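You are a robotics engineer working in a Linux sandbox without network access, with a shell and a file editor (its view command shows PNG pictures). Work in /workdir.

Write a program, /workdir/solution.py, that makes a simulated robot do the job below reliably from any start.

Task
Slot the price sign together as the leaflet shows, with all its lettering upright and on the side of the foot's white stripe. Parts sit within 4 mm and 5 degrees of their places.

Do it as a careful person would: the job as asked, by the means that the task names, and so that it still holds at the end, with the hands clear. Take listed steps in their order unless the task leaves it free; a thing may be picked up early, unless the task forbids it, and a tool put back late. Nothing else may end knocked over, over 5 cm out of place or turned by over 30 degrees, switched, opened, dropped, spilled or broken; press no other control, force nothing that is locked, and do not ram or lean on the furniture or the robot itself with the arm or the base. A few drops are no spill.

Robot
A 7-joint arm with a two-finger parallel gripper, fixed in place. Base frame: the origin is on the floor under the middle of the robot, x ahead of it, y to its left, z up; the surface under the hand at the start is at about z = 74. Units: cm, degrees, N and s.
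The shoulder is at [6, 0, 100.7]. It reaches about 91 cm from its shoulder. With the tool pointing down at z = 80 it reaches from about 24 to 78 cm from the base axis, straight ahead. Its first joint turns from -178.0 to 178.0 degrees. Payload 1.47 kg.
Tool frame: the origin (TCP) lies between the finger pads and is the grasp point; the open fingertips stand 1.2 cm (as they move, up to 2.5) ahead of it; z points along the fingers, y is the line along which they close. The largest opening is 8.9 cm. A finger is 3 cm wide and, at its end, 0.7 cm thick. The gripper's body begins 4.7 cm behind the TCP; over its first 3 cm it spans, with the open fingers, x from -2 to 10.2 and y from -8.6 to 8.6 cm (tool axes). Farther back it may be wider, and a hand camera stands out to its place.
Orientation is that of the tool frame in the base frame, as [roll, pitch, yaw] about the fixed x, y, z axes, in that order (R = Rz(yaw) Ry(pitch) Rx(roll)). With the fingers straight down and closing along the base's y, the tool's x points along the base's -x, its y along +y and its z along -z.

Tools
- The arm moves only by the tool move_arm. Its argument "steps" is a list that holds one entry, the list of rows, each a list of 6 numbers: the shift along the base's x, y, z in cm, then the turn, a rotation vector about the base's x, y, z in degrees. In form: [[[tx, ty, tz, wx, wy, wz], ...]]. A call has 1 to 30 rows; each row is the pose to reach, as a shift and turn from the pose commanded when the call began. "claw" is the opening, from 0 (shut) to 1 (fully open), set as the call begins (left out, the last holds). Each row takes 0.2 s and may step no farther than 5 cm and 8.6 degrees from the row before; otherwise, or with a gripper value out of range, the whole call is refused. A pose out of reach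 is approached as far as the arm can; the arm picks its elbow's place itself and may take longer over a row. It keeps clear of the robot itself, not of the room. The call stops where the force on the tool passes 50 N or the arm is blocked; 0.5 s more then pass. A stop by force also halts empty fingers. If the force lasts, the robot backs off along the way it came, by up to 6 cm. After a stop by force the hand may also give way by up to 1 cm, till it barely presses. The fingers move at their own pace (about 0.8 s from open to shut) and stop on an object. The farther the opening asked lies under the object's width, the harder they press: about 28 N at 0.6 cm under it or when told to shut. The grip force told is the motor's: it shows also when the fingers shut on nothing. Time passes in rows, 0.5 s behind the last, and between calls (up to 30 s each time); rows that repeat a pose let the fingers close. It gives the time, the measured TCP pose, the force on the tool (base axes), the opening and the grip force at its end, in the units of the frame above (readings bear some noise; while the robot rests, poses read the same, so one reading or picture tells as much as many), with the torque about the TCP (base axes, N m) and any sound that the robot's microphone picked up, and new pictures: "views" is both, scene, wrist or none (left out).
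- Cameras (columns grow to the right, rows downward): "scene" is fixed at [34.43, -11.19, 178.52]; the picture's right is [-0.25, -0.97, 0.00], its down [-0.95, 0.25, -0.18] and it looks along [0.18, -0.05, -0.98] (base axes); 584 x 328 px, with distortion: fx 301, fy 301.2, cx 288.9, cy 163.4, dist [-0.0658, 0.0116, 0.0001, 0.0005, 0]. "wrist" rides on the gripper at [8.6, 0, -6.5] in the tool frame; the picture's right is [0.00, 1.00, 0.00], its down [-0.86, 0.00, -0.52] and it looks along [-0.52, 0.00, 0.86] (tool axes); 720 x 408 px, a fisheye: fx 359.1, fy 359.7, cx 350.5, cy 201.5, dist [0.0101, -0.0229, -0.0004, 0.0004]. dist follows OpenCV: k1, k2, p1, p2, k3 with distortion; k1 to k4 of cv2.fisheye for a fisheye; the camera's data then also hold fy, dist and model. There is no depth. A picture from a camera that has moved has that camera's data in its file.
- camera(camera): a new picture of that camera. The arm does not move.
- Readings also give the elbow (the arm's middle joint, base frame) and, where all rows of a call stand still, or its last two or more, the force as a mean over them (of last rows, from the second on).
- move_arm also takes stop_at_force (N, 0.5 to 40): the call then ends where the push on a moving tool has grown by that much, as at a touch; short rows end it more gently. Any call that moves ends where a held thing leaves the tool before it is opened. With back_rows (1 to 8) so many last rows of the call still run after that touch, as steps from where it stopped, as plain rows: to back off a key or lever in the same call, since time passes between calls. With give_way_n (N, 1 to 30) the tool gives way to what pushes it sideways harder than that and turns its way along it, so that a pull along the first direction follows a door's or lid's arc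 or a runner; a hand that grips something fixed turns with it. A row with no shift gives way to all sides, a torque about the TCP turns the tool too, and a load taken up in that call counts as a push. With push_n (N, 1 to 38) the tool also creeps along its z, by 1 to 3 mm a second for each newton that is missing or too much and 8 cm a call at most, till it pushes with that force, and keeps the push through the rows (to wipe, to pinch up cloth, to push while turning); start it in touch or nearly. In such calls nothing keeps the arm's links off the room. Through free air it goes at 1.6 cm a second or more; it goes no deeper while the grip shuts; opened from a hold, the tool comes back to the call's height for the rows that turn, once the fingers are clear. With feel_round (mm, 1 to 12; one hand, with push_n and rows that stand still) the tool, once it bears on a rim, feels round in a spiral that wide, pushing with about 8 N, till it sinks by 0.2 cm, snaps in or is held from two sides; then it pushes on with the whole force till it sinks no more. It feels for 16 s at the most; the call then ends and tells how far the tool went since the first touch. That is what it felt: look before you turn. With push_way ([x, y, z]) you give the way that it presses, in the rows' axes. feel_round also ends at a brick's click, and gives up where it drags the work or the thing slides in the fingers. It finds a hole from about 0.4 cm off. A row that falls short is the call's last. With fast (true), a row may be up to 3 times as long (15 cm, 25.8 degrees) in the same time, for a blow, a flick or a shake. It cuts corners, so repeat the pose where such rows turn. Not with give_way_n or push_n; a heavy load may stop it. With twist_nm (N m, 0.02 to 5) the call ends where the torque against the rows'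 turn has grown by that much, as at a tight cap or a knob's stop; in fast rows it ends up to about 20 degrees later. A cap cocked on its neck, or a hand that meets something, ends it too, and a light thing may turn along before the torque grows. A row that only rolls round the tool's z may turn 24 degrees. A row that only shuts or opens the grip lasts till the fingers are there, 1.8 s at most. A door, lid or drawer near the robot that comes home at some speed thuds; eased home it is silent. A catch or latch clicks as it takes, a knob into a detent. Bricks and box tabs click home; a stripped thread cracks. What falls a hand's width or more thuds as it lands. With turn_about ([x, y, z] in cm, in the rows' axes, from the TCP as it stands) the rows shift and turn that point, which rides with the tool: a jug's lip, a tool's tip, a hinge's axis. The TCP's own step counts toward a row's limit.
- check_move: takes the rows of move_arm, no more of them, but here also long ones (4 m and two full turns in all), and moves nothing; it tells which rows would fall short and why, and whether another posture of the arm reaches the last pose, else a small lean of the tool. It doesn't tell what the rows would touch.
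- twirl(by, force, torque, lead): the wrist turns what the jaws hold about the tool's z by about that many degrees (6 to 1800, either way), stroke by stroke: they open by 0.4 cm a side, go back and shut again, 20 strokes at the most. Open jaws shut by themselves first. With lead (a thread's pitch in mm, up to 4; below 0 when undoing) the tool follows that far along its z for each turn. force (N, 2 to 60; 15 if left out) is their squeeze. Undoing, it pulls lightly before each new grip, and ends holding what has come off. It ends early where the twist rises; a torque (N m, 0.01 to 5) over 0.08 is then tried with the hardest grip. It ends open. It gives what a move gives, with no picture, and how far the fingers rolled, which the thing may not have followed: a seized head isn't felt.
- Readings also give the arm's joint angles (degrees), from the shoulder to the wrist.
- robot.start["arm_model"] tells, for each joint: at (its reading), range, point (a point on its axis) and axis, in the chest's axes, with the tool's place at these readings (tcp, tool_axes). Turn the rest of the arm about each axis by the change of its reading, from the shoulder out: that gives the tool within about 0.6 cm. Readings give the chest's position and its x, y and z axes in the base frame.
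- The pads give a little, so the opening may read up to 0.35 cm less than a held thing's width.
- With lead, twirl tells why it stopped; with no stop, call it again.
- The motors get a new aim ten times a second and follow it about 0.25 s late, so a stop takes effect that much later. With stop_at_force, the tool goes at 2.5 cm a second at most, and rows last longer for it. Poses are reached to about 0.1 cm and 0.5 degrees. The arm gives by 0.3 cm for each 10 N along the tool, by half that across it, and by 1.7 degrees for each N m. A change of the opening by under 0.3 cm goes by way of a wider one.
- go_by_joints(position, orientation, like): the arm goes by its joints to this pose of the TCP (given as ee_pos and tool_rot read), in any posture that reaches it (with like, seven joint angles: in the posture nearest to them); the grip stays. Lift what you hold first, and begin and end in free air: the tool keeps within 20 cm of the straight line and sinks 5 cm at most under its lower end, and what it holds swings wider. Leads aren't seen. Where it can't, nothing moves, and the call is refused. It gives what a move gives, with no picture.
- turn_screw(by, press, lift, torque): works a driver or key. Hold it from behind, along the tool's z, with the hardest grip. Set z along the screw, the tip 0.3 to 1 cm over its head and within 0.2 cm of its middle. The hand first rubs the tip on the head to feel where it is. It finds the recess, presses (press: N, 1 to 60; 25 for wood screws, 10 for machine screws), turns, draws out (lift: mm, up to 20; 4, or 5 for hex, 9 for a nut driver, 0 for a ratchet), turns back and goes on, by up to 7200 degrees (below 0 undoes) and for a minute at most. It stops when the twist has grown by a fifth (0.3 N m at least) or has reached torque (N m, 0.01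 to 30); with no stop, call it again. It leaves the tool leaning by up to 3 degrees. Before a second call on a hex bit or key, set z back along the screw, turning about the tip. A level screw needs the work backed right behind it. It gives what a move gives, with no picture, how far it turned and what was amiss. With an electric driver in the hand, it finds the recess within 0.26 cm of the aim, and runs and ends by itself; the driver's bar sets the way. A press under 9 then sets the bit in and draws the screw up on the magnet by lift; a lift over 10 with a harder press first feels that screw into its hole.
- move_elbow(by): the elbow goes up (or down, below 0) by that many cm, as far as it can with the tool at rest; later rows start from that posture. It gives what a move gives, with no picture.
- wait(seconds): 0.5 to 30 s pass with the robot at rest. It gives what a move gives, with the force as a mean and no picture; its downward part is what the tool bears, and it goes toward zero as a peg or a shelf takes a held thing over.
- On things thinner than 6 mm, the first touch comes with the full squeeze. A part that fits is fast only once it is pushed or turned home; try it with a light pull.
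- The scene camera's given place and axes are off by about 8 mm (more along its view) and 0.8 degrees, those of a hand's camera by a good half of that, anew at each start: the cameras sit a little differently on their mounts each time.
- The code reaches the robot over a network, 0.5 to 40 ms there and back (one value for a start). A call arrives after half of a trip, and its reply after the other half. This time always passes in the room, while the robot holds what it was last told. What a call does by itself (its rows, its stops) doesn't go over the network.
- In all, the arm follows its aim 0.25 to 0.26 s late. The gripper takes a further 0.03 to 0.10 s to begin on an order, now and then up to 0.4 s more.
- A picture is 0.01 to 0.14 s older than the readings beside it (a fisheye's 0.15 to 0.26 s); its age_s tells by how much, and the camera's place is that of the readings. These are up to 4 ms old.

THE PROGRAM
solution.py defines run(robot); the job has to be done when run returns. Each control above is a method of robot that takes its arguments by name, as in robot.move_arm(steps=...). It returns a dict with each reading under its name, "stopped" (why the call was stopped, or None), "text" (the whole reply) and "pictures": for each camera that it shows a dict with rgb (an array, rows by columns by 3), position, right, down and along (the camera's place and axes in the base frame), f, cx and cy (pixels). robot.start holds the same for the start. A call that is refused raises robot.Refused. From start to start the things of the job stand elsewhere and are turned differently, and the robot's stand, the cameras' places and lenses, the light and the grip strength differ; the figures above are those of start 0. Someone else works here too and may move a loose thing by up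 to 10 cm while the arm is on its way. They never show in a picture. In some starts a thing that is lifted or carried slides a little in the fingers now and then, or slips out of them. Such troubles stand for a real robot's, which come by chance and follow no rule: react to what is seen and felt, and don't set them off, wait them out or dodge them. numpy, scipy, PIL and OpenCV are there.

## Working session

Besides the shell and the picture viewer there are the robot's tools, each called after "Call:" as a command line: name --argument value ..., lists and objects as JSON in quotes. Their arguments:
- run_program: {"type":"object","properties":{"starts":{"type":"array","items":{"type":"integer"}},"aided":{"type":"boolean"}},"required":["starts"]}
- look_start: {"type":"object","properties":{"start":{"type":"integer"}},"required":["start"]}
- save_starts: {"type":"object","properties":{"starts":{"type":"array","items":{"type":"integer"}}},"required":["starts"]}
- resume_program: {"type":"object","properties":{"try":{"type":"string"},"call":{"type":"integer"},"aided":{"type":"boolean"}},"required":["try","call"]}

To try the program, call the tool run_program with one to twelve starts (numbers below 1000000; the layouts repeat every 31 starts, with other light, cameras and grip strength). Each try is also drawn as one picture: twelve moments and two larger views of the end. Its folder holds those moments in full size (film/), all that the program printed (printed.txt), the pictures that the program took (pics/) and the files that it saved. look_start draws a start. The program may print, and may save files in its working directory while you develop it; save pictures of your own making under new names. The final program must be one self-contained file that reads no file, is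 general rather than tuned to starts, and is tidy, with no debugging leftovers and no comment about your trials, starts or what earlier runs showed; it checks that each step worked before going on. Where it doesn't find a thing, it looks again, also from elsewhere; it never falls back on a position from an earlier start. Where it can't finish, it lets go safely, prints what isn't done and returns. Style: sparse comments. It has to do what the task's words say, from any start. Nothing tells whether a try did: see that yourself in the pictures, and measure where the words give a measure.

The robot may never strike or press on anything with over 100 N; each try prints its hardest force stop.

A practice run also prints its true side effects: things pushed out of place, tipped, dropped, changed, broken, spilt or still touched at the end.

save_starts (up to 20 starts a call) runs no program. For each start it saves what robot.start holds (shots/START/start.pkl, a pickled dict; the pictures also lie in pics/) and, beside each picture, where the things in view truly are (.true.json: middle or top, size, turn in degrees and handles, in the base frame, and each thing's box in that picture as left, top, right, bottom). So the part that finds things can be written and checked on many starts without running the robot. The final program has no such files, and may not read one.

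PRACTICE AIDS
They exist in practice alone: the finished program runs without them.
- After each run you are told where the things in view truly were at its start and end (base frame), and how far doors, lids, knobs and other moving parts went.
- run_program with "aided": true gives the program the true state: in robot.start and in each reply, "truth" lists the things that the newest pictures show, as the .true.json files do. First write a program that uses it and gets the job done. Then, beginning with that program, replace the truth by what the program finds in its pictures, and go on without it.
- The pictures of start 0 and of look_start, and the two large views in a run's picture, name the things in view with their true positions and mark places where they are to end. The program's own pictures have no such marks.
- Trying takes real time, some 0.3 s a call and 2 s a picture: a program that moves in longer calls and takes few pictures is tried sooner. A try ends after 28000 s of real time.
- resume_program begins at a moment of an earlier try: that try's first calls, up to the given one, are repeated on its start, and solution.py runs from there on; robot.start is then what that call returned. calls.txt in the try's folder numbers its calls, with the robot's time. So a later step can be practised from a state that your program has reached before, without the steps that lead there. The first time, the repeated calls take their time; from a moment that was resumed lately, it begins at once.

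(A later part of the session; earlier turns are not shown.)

View /workdir/v/a.png

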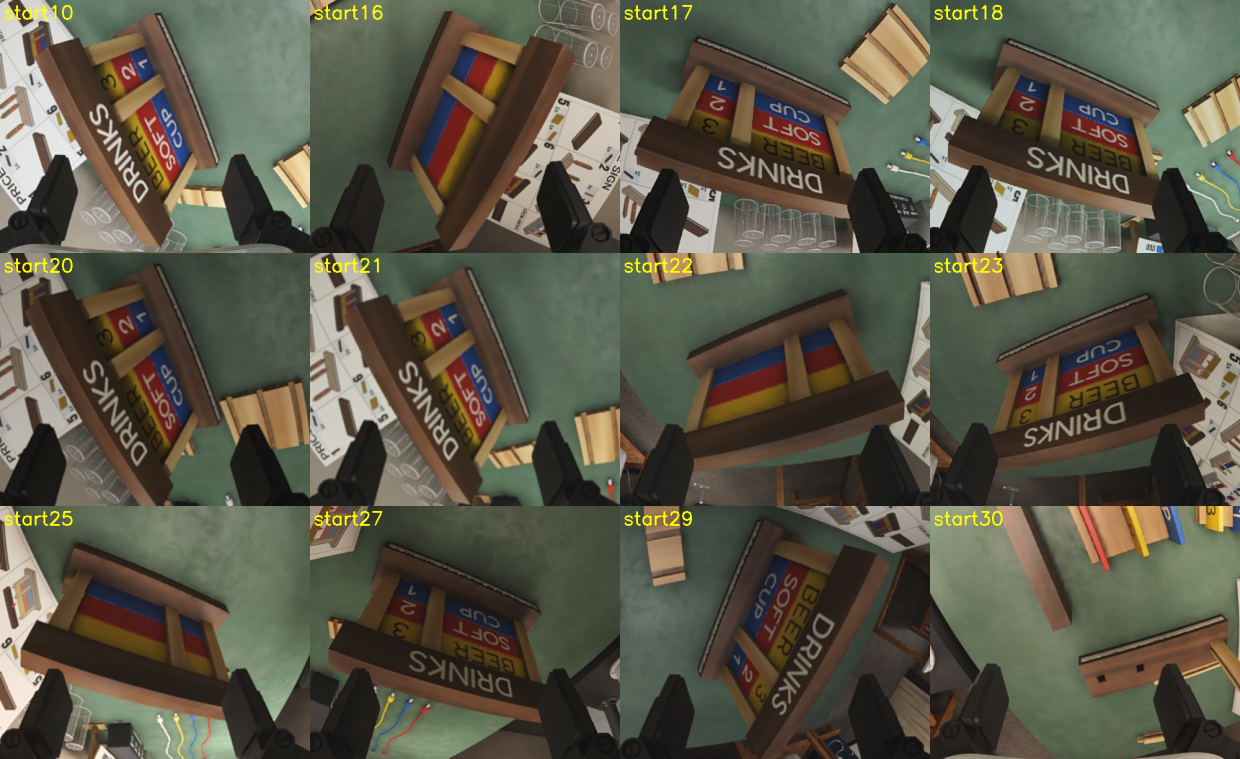

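```bash
cd /workdir; wc -l src/*.py; cat dev/rec.py; cat build.sh; cat src/a_geom.py src/d_arm.py
```

```text
  142 src/a_geom.py
  221 src/b_view.py
  147 src/c_search.py
  238 src/d_arm.py
  214 src/e_scene.py
  267 src/f_plan.py
  538 src/g_job.py
 1767 total


CAP = 1500
DROP = [('upright', 'lift|way|end|over'), ('blue name slat|blue price slat|red name slat|red price slat|yellow name slat|yellow price slat|header', 'lift|lift|way|end')]


class _Abort(BaseException):
    pass


class _Rec:
    def __init__(s, robot):
        import time
        s.r = robot; s.start = robot.start; s.Refused = robot.Refused; s.log = [('start', {}, robot.start)]; s.t0 = time.time()
        s.rng = np.random.default_rng(int(abs(sum(robot.start['joint angles'])) * 1000 + abs(robot.start['ee_pos'][0]) * 77777)); s.job = None; s.todo = None
    def hook(s, name, kw):
        job = s.job
        if not DROP or job is None or job.held is None: return None
        if s.todo is None:
            s.todo = [dict(name=s.rng.choice(k.split('|')), where=s.rng.choice(w.split('|')), skip=int(s.rng.integers(3)) if k == 'upright' else 0, last=None) for k, w in DROP]
            note('>> test drops', s.todo)
        for t in s.todo:
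            if t['name'] != job.held.name: continue
            if t['last'] is not job.held: t['last'] = job.held; t['skip'] -= 1
            if t['skip'] >= 0: continue
            zero = [[[0.0] * 6]]
            if t['where'] == 'lift' and name == 'move_arm' and kw['steps'][0][-1][2] > 8:
                rows = kw['steps'][0]; k = int(s.rng.integers(1, len(rows)))
                s.r.move_arm(steps=[rows[:k]])
                s.r.move_arm(steps=[[[*s.rng.normal(size=2) * 0.6, 0.5, *s.rng.uniform(-4, 4, 3)]]])
            elif t['where'] in ('way', 'end') and name == 'go_by_joints':
                goal = np.array(kw['like']); mid = job.arm.joints + (goal - job.arm.joints) * (s.rng.uniform(0.15, 0.8) if t['where'] == 'way' else 1)
                T = job.arm.forward(mid)[0]
                try: s.r.go_by_joints(position=T[:3, 3].tolist(), orientation=Rotation.from_matrix(T[:3, :3]).as_euler('xyz', degrees=True).tolist(), like=mid.tolist())
                except s.Refused: continue
            elif t['where'] == 'over' and name == 'move_arm' and 'stop_at_force' in kw:
                s.r.move_arm(steps=[[[*s.rng.normal(size=2) * 1.2, 1.0, *s.rng.uniform(-3, 3, 3)]]])
            else: continue
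            s.todo.remove(t); note('>> TEST DROP', t['name'], t['where'])
            s.r.move_arm(steps=zero, claw=float(min(1, (job.width + 2) / 8.88)))
            r = s.r.move_arm(steps=zero, claw=0.0)
            r['stopped'] = 'the held thing left the tool; the commanded pose is now the measured one'
            return r
    def __getattr__(s, name):
        def call(**kw):
            try:
                r = s.hook(name, kw) or getattr(s.r, name)(**kw)
            except s.Refused as e:
                s.log.append((name, kw, str(e))); note('   #', name, 'REFUSED', e); raise
            s.log.append((name, kw, r))
            if 'ee_pos' in r:
                s.clock = r['clock']
                snd = [l for l in r['text'].split('\n') if l.startswith(('sound', 'heard', 'micro'))]
                note('   #%d %.1f' % (len(s.log) - 1, r['clock']), name[:4], r['ee_pos'], r['tool_rot'], [int(v) for v in r['joint angles']], 'F', r.get('mean force', r['force']), 'w', r['gripper_width'], 'PIC' if r.get('pictures') else '', (r['stopped'] or '')[:60], snd or '')
                if r['clock'] > CAP: raise _Abort()
            return r
        return call
    def save(s):
        import pickle, time
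        for _, _, r in s.log:
            if isinstance(r, dict):
                for p in (r.get('pictures') or {}).values():
                    if isinstance(p['rgb'], np.ndarray): p['rgb'] = cv2.imencode('.png', p['rgb'])[1].tobytes()
        pickle.dump(s.log, open('log.pkl', 'wb'))
        open('trace.txt', 'w').write('\n'.join(_notes) + '\n')
        _print('calls', len(s.log), 'real', round(time.time() - s.t0), 'cpu', round(time.process_time()), 'troubles', sum(n.startswith('>> Trouble') for n in _notes))


_notes = []
_print = print


def note(*a):
    _notes.append(' '.join(str(x) for x in a))


def print(*a):
    note('>>', *a); _print(*a)


def run(robot):
    np.set_printoptions(precision=2, suppress=True, linewidth=200)
    rec = _Rec(robot)
    try:
        rec.job = Job(rec)
        rec.job.run()
    except _Abort:
        print('ABORTED by the dev cap')
    finally:
        rec.save()
cd /workdir; cat src/[a-y]*.py dev/rec.py > solution.py; python3 -m py_compile solution.py; rm -rf __pycache__
"""Slot the price sign together: uprights, then blue, red and yellow slats, then the header.

Parts are found with the wrist camera by fitting their edges. Poses are 4x4 matrices in cm.
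A part's x runs along the sign, its z is up and its lettering (or stripe) faces its -y.
"""
import contextlib
import functools
import itertools
from collections import namedtuple

import cv2
import numpy as np
from numpy.linalg import inv, norm
from scipy.spatial.transform import Rotation


class Trouble(Exception):
    """A step did not work out."""


def shift(x=0.0, y=0.0, z=0.0):
    pose = np.eye(4)
    pose[:3, 3] = x, y, z
    return pose


def spin(vector):
    pose = np.eye(4)
    pose[:3, :3] = Rotation.from_rotvec(vector, degrees=True).as_matrix()
    return pose


def turn(axis, degrees):
    return spin(np.eye(3)["xyz".index(axis)] * degrees)


def apply(pose, points):
    return points @ pose[:3, :3].T + pose[:3, 3]


def placed(pose, position):
    pose = pose.copy()
    pose[:3, 3] = position
    return pose


def turn_between(a, b):
    return Rotation.from_matrix(b[:3, :3] @ a[:3, :3].T).as_rotvec(degrees=True)


def apart(a, b):
    return norm(a[:3, 3] - b[:3, 3]), norm(turn_between(a, b))


def between(a, b, share):
    return placed(spin(turn_between(a, b) * share) @ a, a[:3, 3] + (b - a)[:3, 3] * share)


def heading_of(vector):
    return np.degrees(np.arctan2(vector[1], vector[0]))


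def grid(*axes):
    return np.stack(np.meshgrid(*axes, indexing="ij"), -1).reshape(-1, len(axes))


def first(count, things):
    return list(itertools.islice(things, count))


def box_corners(half):
    return grid(*[(-h, h) for h in half])


def passage(starts, ways, half):
    """Where lines enter and leave a box round the origin, in lengths of their ways."""
    one, two = (-np.array(half) - starts) / (ways + 1e-9), (np.array(half) - starts) / (ways + 1e-9)
    return np.minimum(one, two).max(-1), np.maximum(one, two).min(-1)


ALONE, DOWN, ABOUT = np.eye(4), turn("y", 180), turn("z", 180)
LOOKALIKES = (ALONE, ABOUT, DOWN, ABOUT @ DOWN)


class Shape:
    """A box, perhaps with a chamfered tenon at each end, and sample points along its edges."""

    def __init__(self, colour, half, step, tenon=None):
        self.colour, self.half = colour, np.array(half)
        self.boxes = [self.half]
        self.edges = self.box_edges(self.half, step)
        if tenon:
            stem, tip = np.array(tenon) - [0, 0, 0.3], np.array(tenon) - [0.17, 0.17, 0]
            self.boxes += [stem, tip]
            body, stem, tip = self.edges, self.box_edges(stem, step), self.box_edges(tip, step / 1.5)
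            self.edges = np.vstack([body[(body[:, 1, 1] == 0) | (abs(body[:, 0, 1]) > 0.65)],
                                    stem[(stem[:, 1, 2] == 1) & (abs(stem[:, 0, 2]) > half[2] + 0.1)],
                                    tip[tip[:, 1, 2] == 0]])
        self.corners = np.vstack([box_corners(box) for box in self.boxes])
        self.lengthwise = ALONE if tenon else turn("y", 90)
        self.at_rest = turn("x", 90) if tenon else ALONE

    @staticmethod
    def box_edges(half, step):
        """Rows of point, direction and the normals of the two faces that meet there."""
        samples = []
        for axis, a, b in itertools.product(range(3), (-1, 1), (-1, 1)):
            along, one, two = np.roll(np.eye(3), -axis, 0)
            for s in np.linspace(0.15 - half[axis], half[axis] - 0.15, max(4, int(2 * half[axis] / step))):
                samples.append([along * s + (one * a + two * b) * half, along, one * a, two * b])
        return np.array(samples)


FOOT = Shape("wood", (14.5, 4.5, 1.4), 0.5)
UPRIGHT = Shape("wood", (1.2, 1.1, 7.0), 0.25, tenon=(0.6, 0.8, 8.9))
HEADER = Shape("wood", (14.0, 1.5, 2.25), 0.4)
SLAT_HALVES = {"name": (7.05, 0.4, 2.3), "price": (3.05, 0.4, 2.3)}
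RESTS = {"name": Shape("wood", (6.45, 7.2, 0.8), 0.3), "price": Shape("wood", (2.45, 7.2, 0.8), 0.3)}
SLOT_PITCH, SLOT_FLOOR = 5.5, 0.6
MORTISES = (-11.5, 4.0, 11.5)
BAYS = {"name": -3.75, "price": 7.75}
ROWS = ("blue", "red", "yellow")
TENON = 1.9
TABLE, CLUTTER = 74.0, 21.5
EYE = shift(8.6, 0.0, -6.5) @ turn("y", -31)


def finger_reach(opening):
    return 1.2 + 1.3 * np.sqrt(max(0.0, 1 - (opening / 8.9) ** 2))


def finger_drop(opening, lean):
    """How far below the TCP the fingers end when the hand leans by this angle."""
    return finger_reach(opening) * np.cos(np.radians(lean)) + 1.5 * abs(np.sin(np.radians(lean)))


def finger_boxes(tool, opening):
    tip, boxes = finger_reach(opening), []
    for side in (-1, 1):
        boxes.append((tool @ shift(0, side * (opening / 2 + 0.6), tip / 2 - 1.4), (1.65, 0.6, tip / 2 + 1.6)))
        boxes.append((tool @ shift(0, side * (opening / 2 + 1.7), -3.9), (1.9, 1.6, 3.1)))
    return boxes + [(tool @ shift(0, 0, -7.2), (2.4, 8.0, 2.8))]


@functools.lru_cache(maxsize=256)
def hand_points(opening):
    """Points on the hand in the tool frame, each standing for a ball: (points, radii)."""
    side, tip = opening / 2, finger_reach(opening)
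    groups = [
        (grid((-1.15, 0, 1.15), (-side - 0.35, side + 0.35), np.linspace(0, tip - 0.35, 3)), 0.35),
        (grid((-0.7, 0.7), (-side - 1.0, side + 1.0), (-1.2, -2.4)), 0.9),
        (grid((-1, 1), (-side - 2.6, side + 2.6), (-4.2, -6.0)), 1.4),
        (grid((-1.7, 0, 1.7), (-3.2, 0, 3.2), (-8.6, -11, -13.5)), 2.1),
        (grid((5, 7, 9), (-1, 1), (-7.6, -9.8)), 2.0),
        (grid([0], [0], np.arange(-17, -28, -2.5)), 5.0),
    ]
    return np.vstack([p for p, _ in groups]), np.concatenate([np.full(len(p), r) for p, r in groups])


def gap_to(points, radii, boxes):
    gap = 99.0
    for pose, half in boxes:
        beyond = abs(apply(inv(pose), points)) - half
        gap = min(gap, (norm(np.maximum(beyond, 0), axis=1) + np.minimum(beyond.max(1), 0) - radii).min())
    return gap


class Arm:
    def __init__(self, robot, camera):
        self.robot, self.camera = robot, camera
        model = robot.start["arm_model"]
        self.zero, self.range = np.array(model["at"]), np.array(model["range"])
        self.pivots, self.axes = np.array(model["point"]), np.array(model["axis"])
        self.axes /= norm(self.axes, axis=1)[:, None]
        self.chest, self.home = shift(*robot.start["chest position"]), shift(*model["tcp"])
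        self.chest[:3, :3], self.home[:3, :3] = np.array(robot.start["chest axes"]).T, np.array(model["tool_axes"]).T
        self.shoulder = apply(self.chest, self.pivots[1])
        self.span = norm(self.pivots[3] - self.pivots[1]) + norm(self.pivots[5] - self.pivots[3])
        self.wrist = apply(inv(self.home), self.pivots[5])
        self.load = np.zeros((0, 3))
        self.ceiling = TABLE + CLUTTER
        self.read(robot.start)
        self.aim = self.tool

    def read(self, reply):
        self.tool = shift(*reply["ee_pos"])
        self.tool[:3, :3] = Rotation.from_euler("xyz", reply["tool_rot"], degrees=True).as_matrix()
        self.joints, self.opening = np.array(reply["joint angles"]), reply["gripper_width"]
        self.force = np.array(reply.get("mean force", reply["force"]))
        self.stopped = reply["stopped"]
        if self.stopped:
            self.aim = self.tool
        return reply

    def forward(self, joints):
        rotation, origin, pivots, axes = self.chest[:3, :3], self.chest[:3, 3], [], []
        turns = Rotation.from_rotvec(self.axes * (joints - self.zero)[:, None], degrees=True).as_matrix()
        for step, pivot, axis in zip(turns, self.pivots, self.axes):
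            pivots.append(rotation @ pivot + origin)
            axes.append(rotation @ axis)
            origin, rotation = origin + rotation @ (pivot - step @ pivot), rotation @ step
        pose = shift(*origin)
        pose[:3, :3] = rotation
        return pose @ self.home, np.array(pivots), np.array(axes)

    def solve(self, tool, joints):
        for _ in range(40):
            pose, pivots, axes = self.forward(joints)
            error = np.r_[tool[:3, 3] - pose[:3, 3], np.radians(turn_between(pose, tool)) * 30]
            if norm(error) < 0.03:
                return joints
            jacobian = np.vstack([np.cross(axes, pose[:3, 3] - pivots).T, axes.T * 30])
            step = np.degrees(jacobian.T @ np.linalg.solve(jacobian @ jacobian.T + np.eye(6), error))
            joints = np.clip(joints + step * min(1, 25 / abs(step).max()), self.range[:, 0] + 8, self.range[:, 1] - 8)
        return None

    def follow(self, joints, poses):
        """The joint angles after going through these poses; None if the arm can't."""
        for pose in poses:
            joints = None if joints is None else self.solve(pose, joints)
        return joints

    def slack(self, tool):
        """How much farther (cm) the arm could stretch at this pose."""
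        local = apply(inv(tool), self.shoulder)
        return self.span - np.hypot(norm(local[:2]) - norm(self.wrist[:2]), local[2] - self.wrist[2])

    def strain(self, joints):
        middle, half = self.range.mean(1), np.ptp(self.range, axis=1) / 2
        return (2 * (((joints - middle) / half) ** 6).sum() + (joints[2] / 130) ** 2 + (joints[4] / 250) ** 2
                + 0.4 * np.exp(-(joints[5] / 18) ** 2) + 0.8 * (joints[5] < 0) + max(0, -15 - joints[1]) / 8
                + max(0, joints[3] - 155) / 6 + max(0, 24 - joints[3]))

    def link_points(self, joints):
        pivots = self.forward(joints)[1]
        return np.linspace(pivots[3], pivots[5], 7), np.full(7, 6.5)

    def posture(self, tool, boxes=()):
        """The easiest joint angles in which the arm can come down to this pose, and their cost."""
        if self.slack(tool) < 0.2:
            return None, np.inf
        bearing, options = heading_of(tool[:3, 3] - self.shoulder), []
        for swivel, roll in itertools.product((-45, 0, 45), (-110, 0, 110)):
            joints = self.solve(tool, np.array([bearing - swivel, 15, swivel, 100, 0, 65, roll]))
            if joints is not None:
                points, radii = self.link_points(joints)
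                gap = min(gap_to(points, radii, boxes), (points[:, 2] - radii).min() - self.camera.table)
                options.append((joints, self.strain(joints) + abs(joints - self.joints).max() / 900 + max(0, 3 - gap)))
        ladder = self.ladder(tool)
        for joints, cost in sorted(options, key=lambda option: option[1]):
            if self.follow(joints, ladder) is not None:
                return joints, cost
        return None, np.inf

    def outline(self, tool):
        points, radii = hand_points(self.opening)
        return apply(tool, np.vstack([points, self.load])), np.r_[radii, np.zeros(len(self.load))]

    def headroom(self, tool):
        points, radii = self.outline(tool)
        return (points[:, 2] - radii).min() - self.ceiling

    def depth_at_back(self, points, radii):
        """How far these balls reach into the back of the table, where the leaflet and the glasses stand."""
        limit = np.interp(points[:, 1], AREA_Y, self.camera.back) + 0.3 * (points[:, 2] - self.camera.table)
        return (points[:, 0] + radii - limit).max()

    def within_reach(self, tool, slack):
        inward = np.r_[(self.shoulder - tool[:3, 3])[:2], 0]
        for _ in range(120):
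            if self.slack(tool) >= slack:
                break
            tool = shift(*inward / norm(inward) * 0.25) @ tool
        return tool

    def ladder(self, tool):
        """Poses from this one up to the travelling height, drawn in only as far as the reach needs."""
        rise, slack = max(0.0, 0.5 - self.headroom(tool)), min(self.slack(tool), 3.0)
        heights = np.linspace(0, rise, int(rise / 4) + 2)[1:]
        return [self.within_reach(shift(z=h) @ tool, min(3.0, slack + 0.15 * h)) for h in heights]

    def send(self, rows, opening=None, look=False, **options):
        if opening is not None:
            options["claw"] = float(np.clip(opening / 8.88, 0, 1))
        if look:
            options["views"] = "wrist"
        reply = self.read(self.robot.move_arm(steps=[[[float(v) for v in row] for row in rows]], **options))
        return View(self.camera, reply["pictures"]["wrist"], self.tool, self.opening) if look else None

    def move(self, *path, guard=None, rest=0, opening=None, look=False, pace=4.5):
        """Go straight through these poses. With a guard (N) a touch ends the move, else it is trouble."""
        poses, start = [], self.aim
        for last, pose in zip((start,) + path, path):
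            distance, angle = apart(last, pose)
            count = max(1, int(np.ceil(max(distance / pace, angle / 8))))
            poses += [between(last, pose, k / count) for k in range(1, count + 1)]
        poses += [path[-1]] * (2 if look else rest)
        view, options = None, {"stop_at_force": guard} if guard else {}
        while poses:
            batch, poses = poses[:30], poses[30:]
            rows = [np.r_[p[:3, 3] - self.aim[:3, 3], turn_between(self.aim, p)] for p in batch]
            self.aim = batch[-1]
            view = self.send(rows, opening, look and not poses, **options)
            if self.stopped and guard and "changed by as much" in self.stopped:
                way = (path[-1] - start)[:3, 3]
                self.aim = between(start, path[-1], (self.tool - start)[:3, 3] @ way / (way @ way))
                break
            if self.stopped:
                raise Trouble("the arm was stopped: " + self.stopped)
        return view

    def feel(self, pose, guard, pace=4.5):
        """Go to this pose; True if something is in the way. A stop counts once it recurs in the same place."""
        for attempt in range(5):
            before = self.tool
            self.move(pose, guard=guard, pace=pace)
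            if not self.stopped or (attempt and apart(before, self.tool)[0] < 0.15):
                break
        return bool(self.stopped)

    def slide(self, offset, **options):
        return self.move(shift(*offset) @ self.aim, **options)

    def ease(self, target):
        """Go to this pose, slowly at the end: the faster the arm goes, the more it wavers."""
        way = (self.aim - target)[:3, 3]
        way = way / max(1.0, norm(way))
        self.move(*[shift(*way * left) @ target for left in (0.8, 0.4, 0.2, 0.1, 0.05, 0.02, 0)])
        distance, angle = apart(self.tool, target)
        if distance > 0.7 or angle > 3:
            raise Trouble("the arm falls short of a pose")

    def grip(self, opening, look=False):
        return self.send([np.zeros(6)] * 2, opening, look)

    def rise(self, opening=None):
        if self.headroom(self.aim) < 0:
            self.move(*self.ladder(self.aim), opening=opening)

    def swing(self, goal, splits=4):
        """Change the posture at travelling height, by way of raised postures where the way would sag."""
        tools = [self.forward(joints)[0] for joints in np.linspace(self.joints, goal, 13)]
        line = np.linspace(tools[0][:3, 3], tools[-1][:3, 3], 13)
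        heights = [tool[2, 3] for tool in tools]
        clear = (min(map(self.headroom, tools[1:])) > -1.3 and min(heights) > min(heights[0], heights[-1]) - 3
                 and norm([tool[:3, 3] for tool in tools] - line, axis=1).max() < 14
                 and max(self.depth_at_back(*self.outline(tool)) for tool in tools[1:-1]) < 2)
        if clear or not splits:
            angles = Rotation.from_matrix(tools[-1][:3, :3]).as_euler("xyz", degrees=True)
            try:
                self.aim, before = tools[-1], self.aim
                self.read(self.robot.go_by_joints(position=tools[-1][:3, 3].tolist(), orientation=angles.tolist(),
                                                  like=goal.tolist()))
                if self.stopped:
                    raise Trouble("the arm was stopped: " + self.stopped)
                return
            except self.robot.Refused:
                self.aim = before
                if not splits:
                    return self.move(tools[-1])
        via = tools[6]
        via = shift(z=max(0.0, line[6, 2] - via[2, 3], 1.5 - self.headroom(via))) @ via
        via = self.within_reach(shift(x=-max(0.0, self.depth_at_back(*self.outline(via)))) @ via, 4)
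        middle = self.solve(via, (self.joints + goal) / 2)
        if middle is None:
            raise Trouble("the arm found no way")
        self.swing(middle, splits - 1)
        self.swing(goal, splits - 1)

    def travel(self, tool, joints=None, opening=None, look=False):
        """Up, over and down to this pose."""
        self.rise(opening)
        ladder = self.ladder(tool)
        top = self.follow(joints, [tool] + ladder)
        if top is None:
            top = self.follow(self.posture(tool)[0], ladder)
        if top is None:
            raise Trouble("a pose is out of reach")
        self.swing(top)
        return self.move(*ladder[-2::-1], tool, opening=opening, look=look)
```

```bash
cd /workdir; cat src/f_plan.py
```

```text
Grip = namedtuple("Grip", "pose width cost seats")
Plan = namedtuple("Plan", "cost grip rock opening joints")


class Goal(namedtuple("Goal", "place foot depth", defaults=(None, 0.0))):
    """A place on the foot, with the depth of its socket, or else a pose on the table."""

    @property
    def pose(self):
        return self.foot.pose @ self.place if self.foot else self.place


def hand_at(heading, lean, x, z):
    return turn("z", heading) @ shift(x, 0, z) @ turn("y", lean) @ DOWN


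def grips_from_above(part):
    size = 2 * part.shape.half
    if part.kind == "header":
        for heading, lean, x in itertools.product((0, 180), (0, 15, 30), (0, -4, 4)):
            yield Grip(hand_at(heading, lean, x, 1.8), size[1], lean / 20 + abs(x), x == 0)
    if part.kind in BAYS:
        for heading, lean in itertools.product((0, 180), (0, 12)):
            yield Grip(hand_at(heading, lean, 0, 3.1), size[1], lean / 8, True)
    if part.kind == "price":
        for heading, lean in itertools.product((90, 270), (0, 20, 35)):
            yield Grip(hand_at(heading, lean, 0, 1.9), size[0], lean / 40, False)


def grips_along(part, frame):
    """Grips from the frame's -x side. A slanted hand can turn a part from lying to standing on end, and back."""
    depth, width, length = 2 * part.shape.half @ abs(frame[:3, :3])
    end = 4.0 if part.kind == "header" else length / 2 - 0.9
    for lean, shallow, z in itertools.product((45, 55, 35, 15, 0, -25), (0, 0.9), (0.7, 2.2, 4.0, 6.0, -2.5, -5.0)):
        if abs(z) > end or shallow and depth < 2:
            continue
        seats = part.kind == "upright" and lean > 30 and 0 < z < 5 and not shallow
        pose = frame @ hand_at(0, lean - 90, min(depth - 0.2, 2.6) - shallow - depth / 2 - finger_drop(width, lean), z)
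        yield Grip(pose, width, 0.6 * (lean != 45) + 0.7 * abs(z - 0.7) + 2 * (not seats) + 2 * shallow, seats)


@functools.lru_cache(maxsize=None)
def grips(part):
    """Poses of the tool in the part's frame; with some of them the part can't go into the sign."""
    frames = [part.shape.lengthwise @ end @ turn("z", roll) for end in (ALONE, DOWN) for roll in (0, 90, 180, 270)]
    if part.kind == "price":
        frames += [way @ turn("z", 90) for way in LOOKALIKES]
    return list(grips_from_above(part)) + [grip for frame in frames for grip in grips_along(part, frame)]


def stages(part):
    """The attitudes in which the part rests on the table, by how many grips they are from the sign."""
    if part.kind == "upright":
        return [[turn("y", 90) @ turn("z", roll) for roll in (0, 90, 180, 270)]]
    return [[ALONE], [turn("y", 90), turn("y", -90)], [turn("x", angle) for angle in (90, -90, 180)]]


def suits(part, attitude, grip):
    """Whether the hand comes from above and clears the table when the part rests in this attitude."""
    tool = shift(z=abs(attitude[2, :3]) @ part.shape.half) @ attitude @ grip.pose
    points, radii = hand_points(grip.width + 1.3)
    return tool[2, 2] < -0.5 and (apply(tool, points)[:, 2] - radii).min() > 0.1


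def rockings(part, pose, grip, boxes):
    """Ways to close on the part, the easiest first: (how that turns it, cost, opening).

    For more reach, the closing fingers can tip a standing part a little or swivel a lying one.
    """
    yield ALONE, 0, min(8.8, grip.width + 2.4)
    yield ALONE, 1.2, grip.width + 1.3
    if part.kind != "upright" and grip.seats and pose[2, 2] > 0.99:
        for angle in (-5, 5, -9, 9):
            yield shift(z=-1.8) @ turn("x", angle) @ shift(z=1.8), abs(angle) / 5, grip.width + 2.6
    elif (pose @ grip.pose)[2, 2] < -0.5 and abs(pose[2, :3]) @ part.shape.half < 2:
        for angle in (-10, 10, -18, 18, -30, 30, -42, 42):
            rock = shift(*grip.pose[:3, 3]) @ spin(pose[2, :3] * angle) @ shift(*-grip.pose[:3, 3])
            opening = min(8.8, grip.width + max(2.6, abs(angle) / 7))
            points, radii = hand_points(opening)
            if (gap_to(apply(pose @ rock, part.shape.edges[::4, 0]), 0, boxes) > 0.5
                    and gap_to(apply(rock @ grip.pose, points), radii, [(ALONE, part.shape.half)]) > 0.2):
                yield rock, abs(angle) / 10, opening


def seat_goals(part, foot, place):
    top = FOOT.half[2] + 2 * UPRIGHT.half[2] + TENON
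    depth = top - place[2, 3] + part.shape.half[2] if part.kind in BAYS else TENON
    return [Goal(place @ way, foot, depth) for way in (LOOKALIKES if part.kind == "upright" else [ALONE])]


def stop_short(part, goal, tool):
    """How far above its seat a slat has to be let go, because the hand doesn't fit between the uprights."""
    if not goal.foot or part.kind not in BAYS:
        return 0.0
    tenon_tops = goal.pose[2, 3] - part.shape.half[2] + goal.depth
    return max(0.0, tenon_tops - 6.0 + 5 * norm(tool[:2, 2]) - tool[2, 3])


class Planner:
    def __init__(self, arm, scene):
        self.arm, self.scene, self.failures = arm, scene, []

    def doubt(self, tool):
        """Cost of trying a pick again that has failed before; inf after two failures."""
        count = sum(norm((tool - other)[:3, 3]) < 2.5 and apart(tool, other)[1] < 25 for other in self.failures)
        return 1.5 * count if count < 2 else np.inf

    def awkwardness(self, tool, lift, opening, boxes):
        """Cost of having the hand at this pose and this much above it; inf if it can't be there."""
        slack = min(self.arm.slack(tool), self.arm.slack(shift(z=lift) @ tool)) if tool[2, 2] < -0.5 else 0
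        if slack < 0.3:
            return np.inf
        points, radii = hand_points(opening)
        points = apply(tool, points)
        lowest = (points[:, 2] - radii).min() - self.scene.camera.table
        if lowest < 0.1 or self.arm.depth_at_back(points, radii) > 0:
            return np.inf
        gap = gap_to(points, radii, boxes)
        return np.inf if gap < 0.1 else 2 * max(0, 1.2 - gap) + max(0, 1.8 - slack) + max(0, slack - 38) / 3

    def goal_cost(self, part, goal, hand, width):
        tool = goal.pose @ hand
        short = stop_short(part, goal, tool)
        boxes = [] if goal.foot and part.kind in BAYS else self.scene.boxes(part)
        return self.awkwardness(shift(z=short) @ tool, goal.depth + 0.6 - short, width + 1.4, boxes)

    def choose_goal(self, part, goals, hand, width):
        """The easiest of these goals with this hold: (cost, goal, joints above it)."""
        best = np.inf, None, None
        rough = sorted(((self.goal_cost(part, goal, hand, width), goal) for goal in goals), key=lambda g: g[0])
        for cost, goal in rough[:6]:
            if cost < best[0]:
                joints, strain = self.arm.posture(shift(z=goal.depth + 0.6) @ goal.pose @ hand, self.scene.boxes(part))
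                best = min(best, (cost + strain, goal, joints), key=lambda option: option[0])
        return best

    def holds(self, part, goals, among):
        """Those of the grips with which the part can be brought to one of the goals, that cost included."""
        for grip in among:
            cost = min([self.goal_cost(part, goal, grip.pose, grip.width)
                        for goal in goals if grip.seats or not goal.foot], default=np.inf)
            if cost < np.inf:
                yield grip._replace(cost=grip.cost + cost)

    def picks(self, part, pose, among):
        """Plans, still without a posture, for taking the part from this pose with these grips."""
        boxes = self.scene.boxes(part)
        for grip in among:
            best, (points, radii) = Plan(np.inf, grip, None, None, None), hand_points(grip.width + 0.3)
            for rock, cost, opening in rockings(part, pose, grip, boxes):
                if cost > best.cost + 0.2:
                    break
                tool = pose @ rock @ grip.pose
                cost += self.awkwardness(tool, 1.5, opening, boxes) + self.doubt(tool)
                if cost < best.cost and gap_to(apply(tool, points), radii, boxes) > -0.1:
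                    best = Plan(cost, grip, rock, opening, None)
            if best.cost < np.inf:
                yield best._replace(cost=best.cost + grip.cost)

    def plan(self, part, goals):
        """The easiest way to take the part so that it can be brought to one of these goals, or None."""
        best, boxes = None, self.scene.boxes(part)
        plans = self.picks(part, part.pose, self.holds(part, goals, grips(part)))
        for plan in sorted(plans, key=lambda plan: plan.cost)[:20]:
            if best and plan.cost > best.cost:
                break
            tool = part.pose @ plan.rock @ plan.grip.pose
            points, radii = hand_points(plan.opening)
            if min(gap_to(apply(pose, points), radii, boxes) for pose in self.arm.ladder(tool)) > 0:
                joints, strain = self.arm.posture(tool, boxes)
                cost = plan.cost + strain + self.choose_goal(part, goals, plan.grip.pose, plan.grip.width)[0]
                if cost < (best.cost if best else np.inf):
                    best = plan._replace(cost=cost, joints=joints)
        return best

    def spots(self, part, near, attitudes, keep_clear=()):
        """Free places on the table where the part can be set down in these attitudes, the handiest first."""
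        table, boxes, found = self.scene.camera.table, self.scene.boxes(part) + list(keep_clear), []
        length = abs(attitudes[0][0, :3]) @ part.shape.boxes[-1]
        for x, y, yaw in grid(np.arange(38.0, 66, 4), np.arange(-44.0, 20, 4), np.arange(0, 360, 30)):
            line = apply(shift(x, y, table + 1) @ turn("z", yaw), grid(np.linspace(-length, length, 9), [0], [0]))
            gap = gap_to(line, 1.5, boxes) if self.on_free_table(line) else 0
            if gap > 3:
                found.append((max(0, 8 - gap) + norm([x, y] - near[:2, 3]) / 15 + abs(np.hypot(x, y) - 52) / 10, x, y, yaw))
        for (_, x, y, yaw), attitude in itertools.product(sorted(found)[:240], attitudes):
            yield Goal(shift(x, y, table + abs(attitude[2, :3]) @ part.shape.half) @ turn("z", yaw) @ attitude)

    def staging(self, part, goals):
        """The part and spots to set it down, as far on its way to the goals as one grip gets it; or None."""
        at_hand = [plan.grip for plan in self.picks(part, part.pose, grips(part))]
        for attitudes in stages(part) if at_hand else ():
            onward = [grip for grip in grips(part) if any(suits(part, attitude, grip) for attitude in attitudes)]
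            onward = sorted(self.holds(part, goals[::1 + len(goals) // 12], onward), key=lambda grip: grip.cost)[:8]
            goals = first(60, (spot for spot in self.spots(part, part.pose, attitudes)
                               if any(plan.cost < onward[0].cost + 2 for plan in self.picks(part, spot.pose, onward))))
            spots = first(24, (spot for spot in goals if any(self.holds(part, [spot], at_hand))))
            if spots and self.plan(part, spots):
                return part, spots
        return None

    def clearing(self, part):
        """A loose part close beside this one and spots to set it aside, or None."""
        for other in self.scene.known:
            if other is not part and other.loose and self.scene.gap(part, other) < 2.5:
                spots = first(24, self.spots(other, other.pose, stages(other)[0]))
                if self.plan(other, spots):
                    return other, spots
        return None

    def shove(self, part):
        """How shut fingers can push a hemmed-in part to where it can be gripped: tool pose and step, or None."""
        boxes, table, middle = self.scene.boxes(part), self.scene.camera.table, part.pose[:3, 3]
        rim, axis = apply(part.pose, part.shape.edges[:, 0]), (part.pose @ part.shape.lengthwise)[:3, 2]
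        least = [min(0.3, gap_to(rim, 0, [box]) - 0.15) for box in boxes]

        def effort(step):
            return min([plan.cost for plan in self.picks(part, shift(*step) @ part.pose, grips(part))], default=np.inf)

        blocked, enough = set(), min(8, effort(np.zeros(3)) - 1)
        for distance, side in itertools.product(np.arange(2.0, 23, 2), (0, 180, 90, 270)):
            way = turn("z", heading_of(axis) + side)[:3, 0]
            step, extent = way * distance, ((middle - rim) @ way).max()
            swept = np.vstack([rim + step - way * back for back in np.arange(0, 2, 0.25)])
            if side in blocked or any(gap_to(swept, gap, [box]) < 0 for box, gap in zip(boxes, least)):
                blocked.add(side)
                continue
            if not self.on_free_table(np.array([middle + step + way * extent])) or effort(step) > enough:
                continue
            height = middle[2] - extent * axis[2] * (axis @ way) - 0.3
            for heading, lean, lift in itertools.product((0, 180, 90, 270), (0, 25, -25), (0, 0.3)):
                hand = hand_at(heading_of(way) + heading, lean, 0, 0)
                tips = apply(hand, box_corners((1.5, 0.7, 0)) + [0, 0, finger_reach(0)])
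                point = middle - way * (extent + 0.7 + (tips @ way).max())
                tool = shift(*point[:2], max(height, table + 0.25) + lift - tips[:, 2].min()) @ hand
                path = [shift(*(step + 0.7 * way) * k) @ tool for k in np.linspace(0, 1, 8)]
                if (all(self.awkwardness(pose, 6, 0, boxes) < np.inf for pose in path)
                        and all(gap_to(apply(pose, hand_points(0)[0]), hand_points(0)[1], boxes + part.boxes) > 0
                                for pose in self.arm.ladder(tool))
                        and self.arm.follow(self.arm.posture(tool, boxes)[0], path) is not None):
                    return tool, step + 0.7 * way
        return None

    def on_free_table(self, points):
        """Whether the first look round showed bare table, or only the sign's own parts, at these points."""
        cells = np.round((points[:, :2] - [AREA_X[0], AREA_Y[0]]) / CELL).astype(int)
        inside = ((cells >= 0) & (cells < self.scene.free.shape)).all()
        return inside and self.scene.free[cells[:, 0], cells[:, 1]].all()

    def viewpoint(self, point, azimuths, slant, distance):
        """The easiest pose from which the camera looks at the point, heading along one of these azimuths."""
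        best, options = (np.inf, None, None), []
        for azimuth, roll in itertools.product(azimuths, range(0, 360, 45)):
            eye = shift(*point) @ turn("z", azimuth) @ turn("y", 180 - slant) @ turn("z", roll)
            for extra in range(0, 21, 2):
                tool = eye @ shift(z=-distance - extra) @ inv(EYE)
                if self.arm.headroom(tool) > 0:
                    break
            if (self.arm.slack(tool) > 2 and tool[2, 2] < -0.3 and norm(tool[:2, 3]) > 28
                    and self.arm.depth_at_back(*self.arm.outline(tool)) < 0):
                options.append((extra / 10 + 0.4 * abs(np.sin(np.radians(roll))) + apart(tool, self.arm.tool)[1] / 150, tool))
        for cost, tool in sorted(options, key=lambda option: option[0])[:10]:
            if cost < best[0]:
                joints, strain = self.arm.posture(tool, self.scene.boxes())
                best = min(best, (cost + strain, tool, joints), key=lambda option: option[0])
        return best[1:]
```

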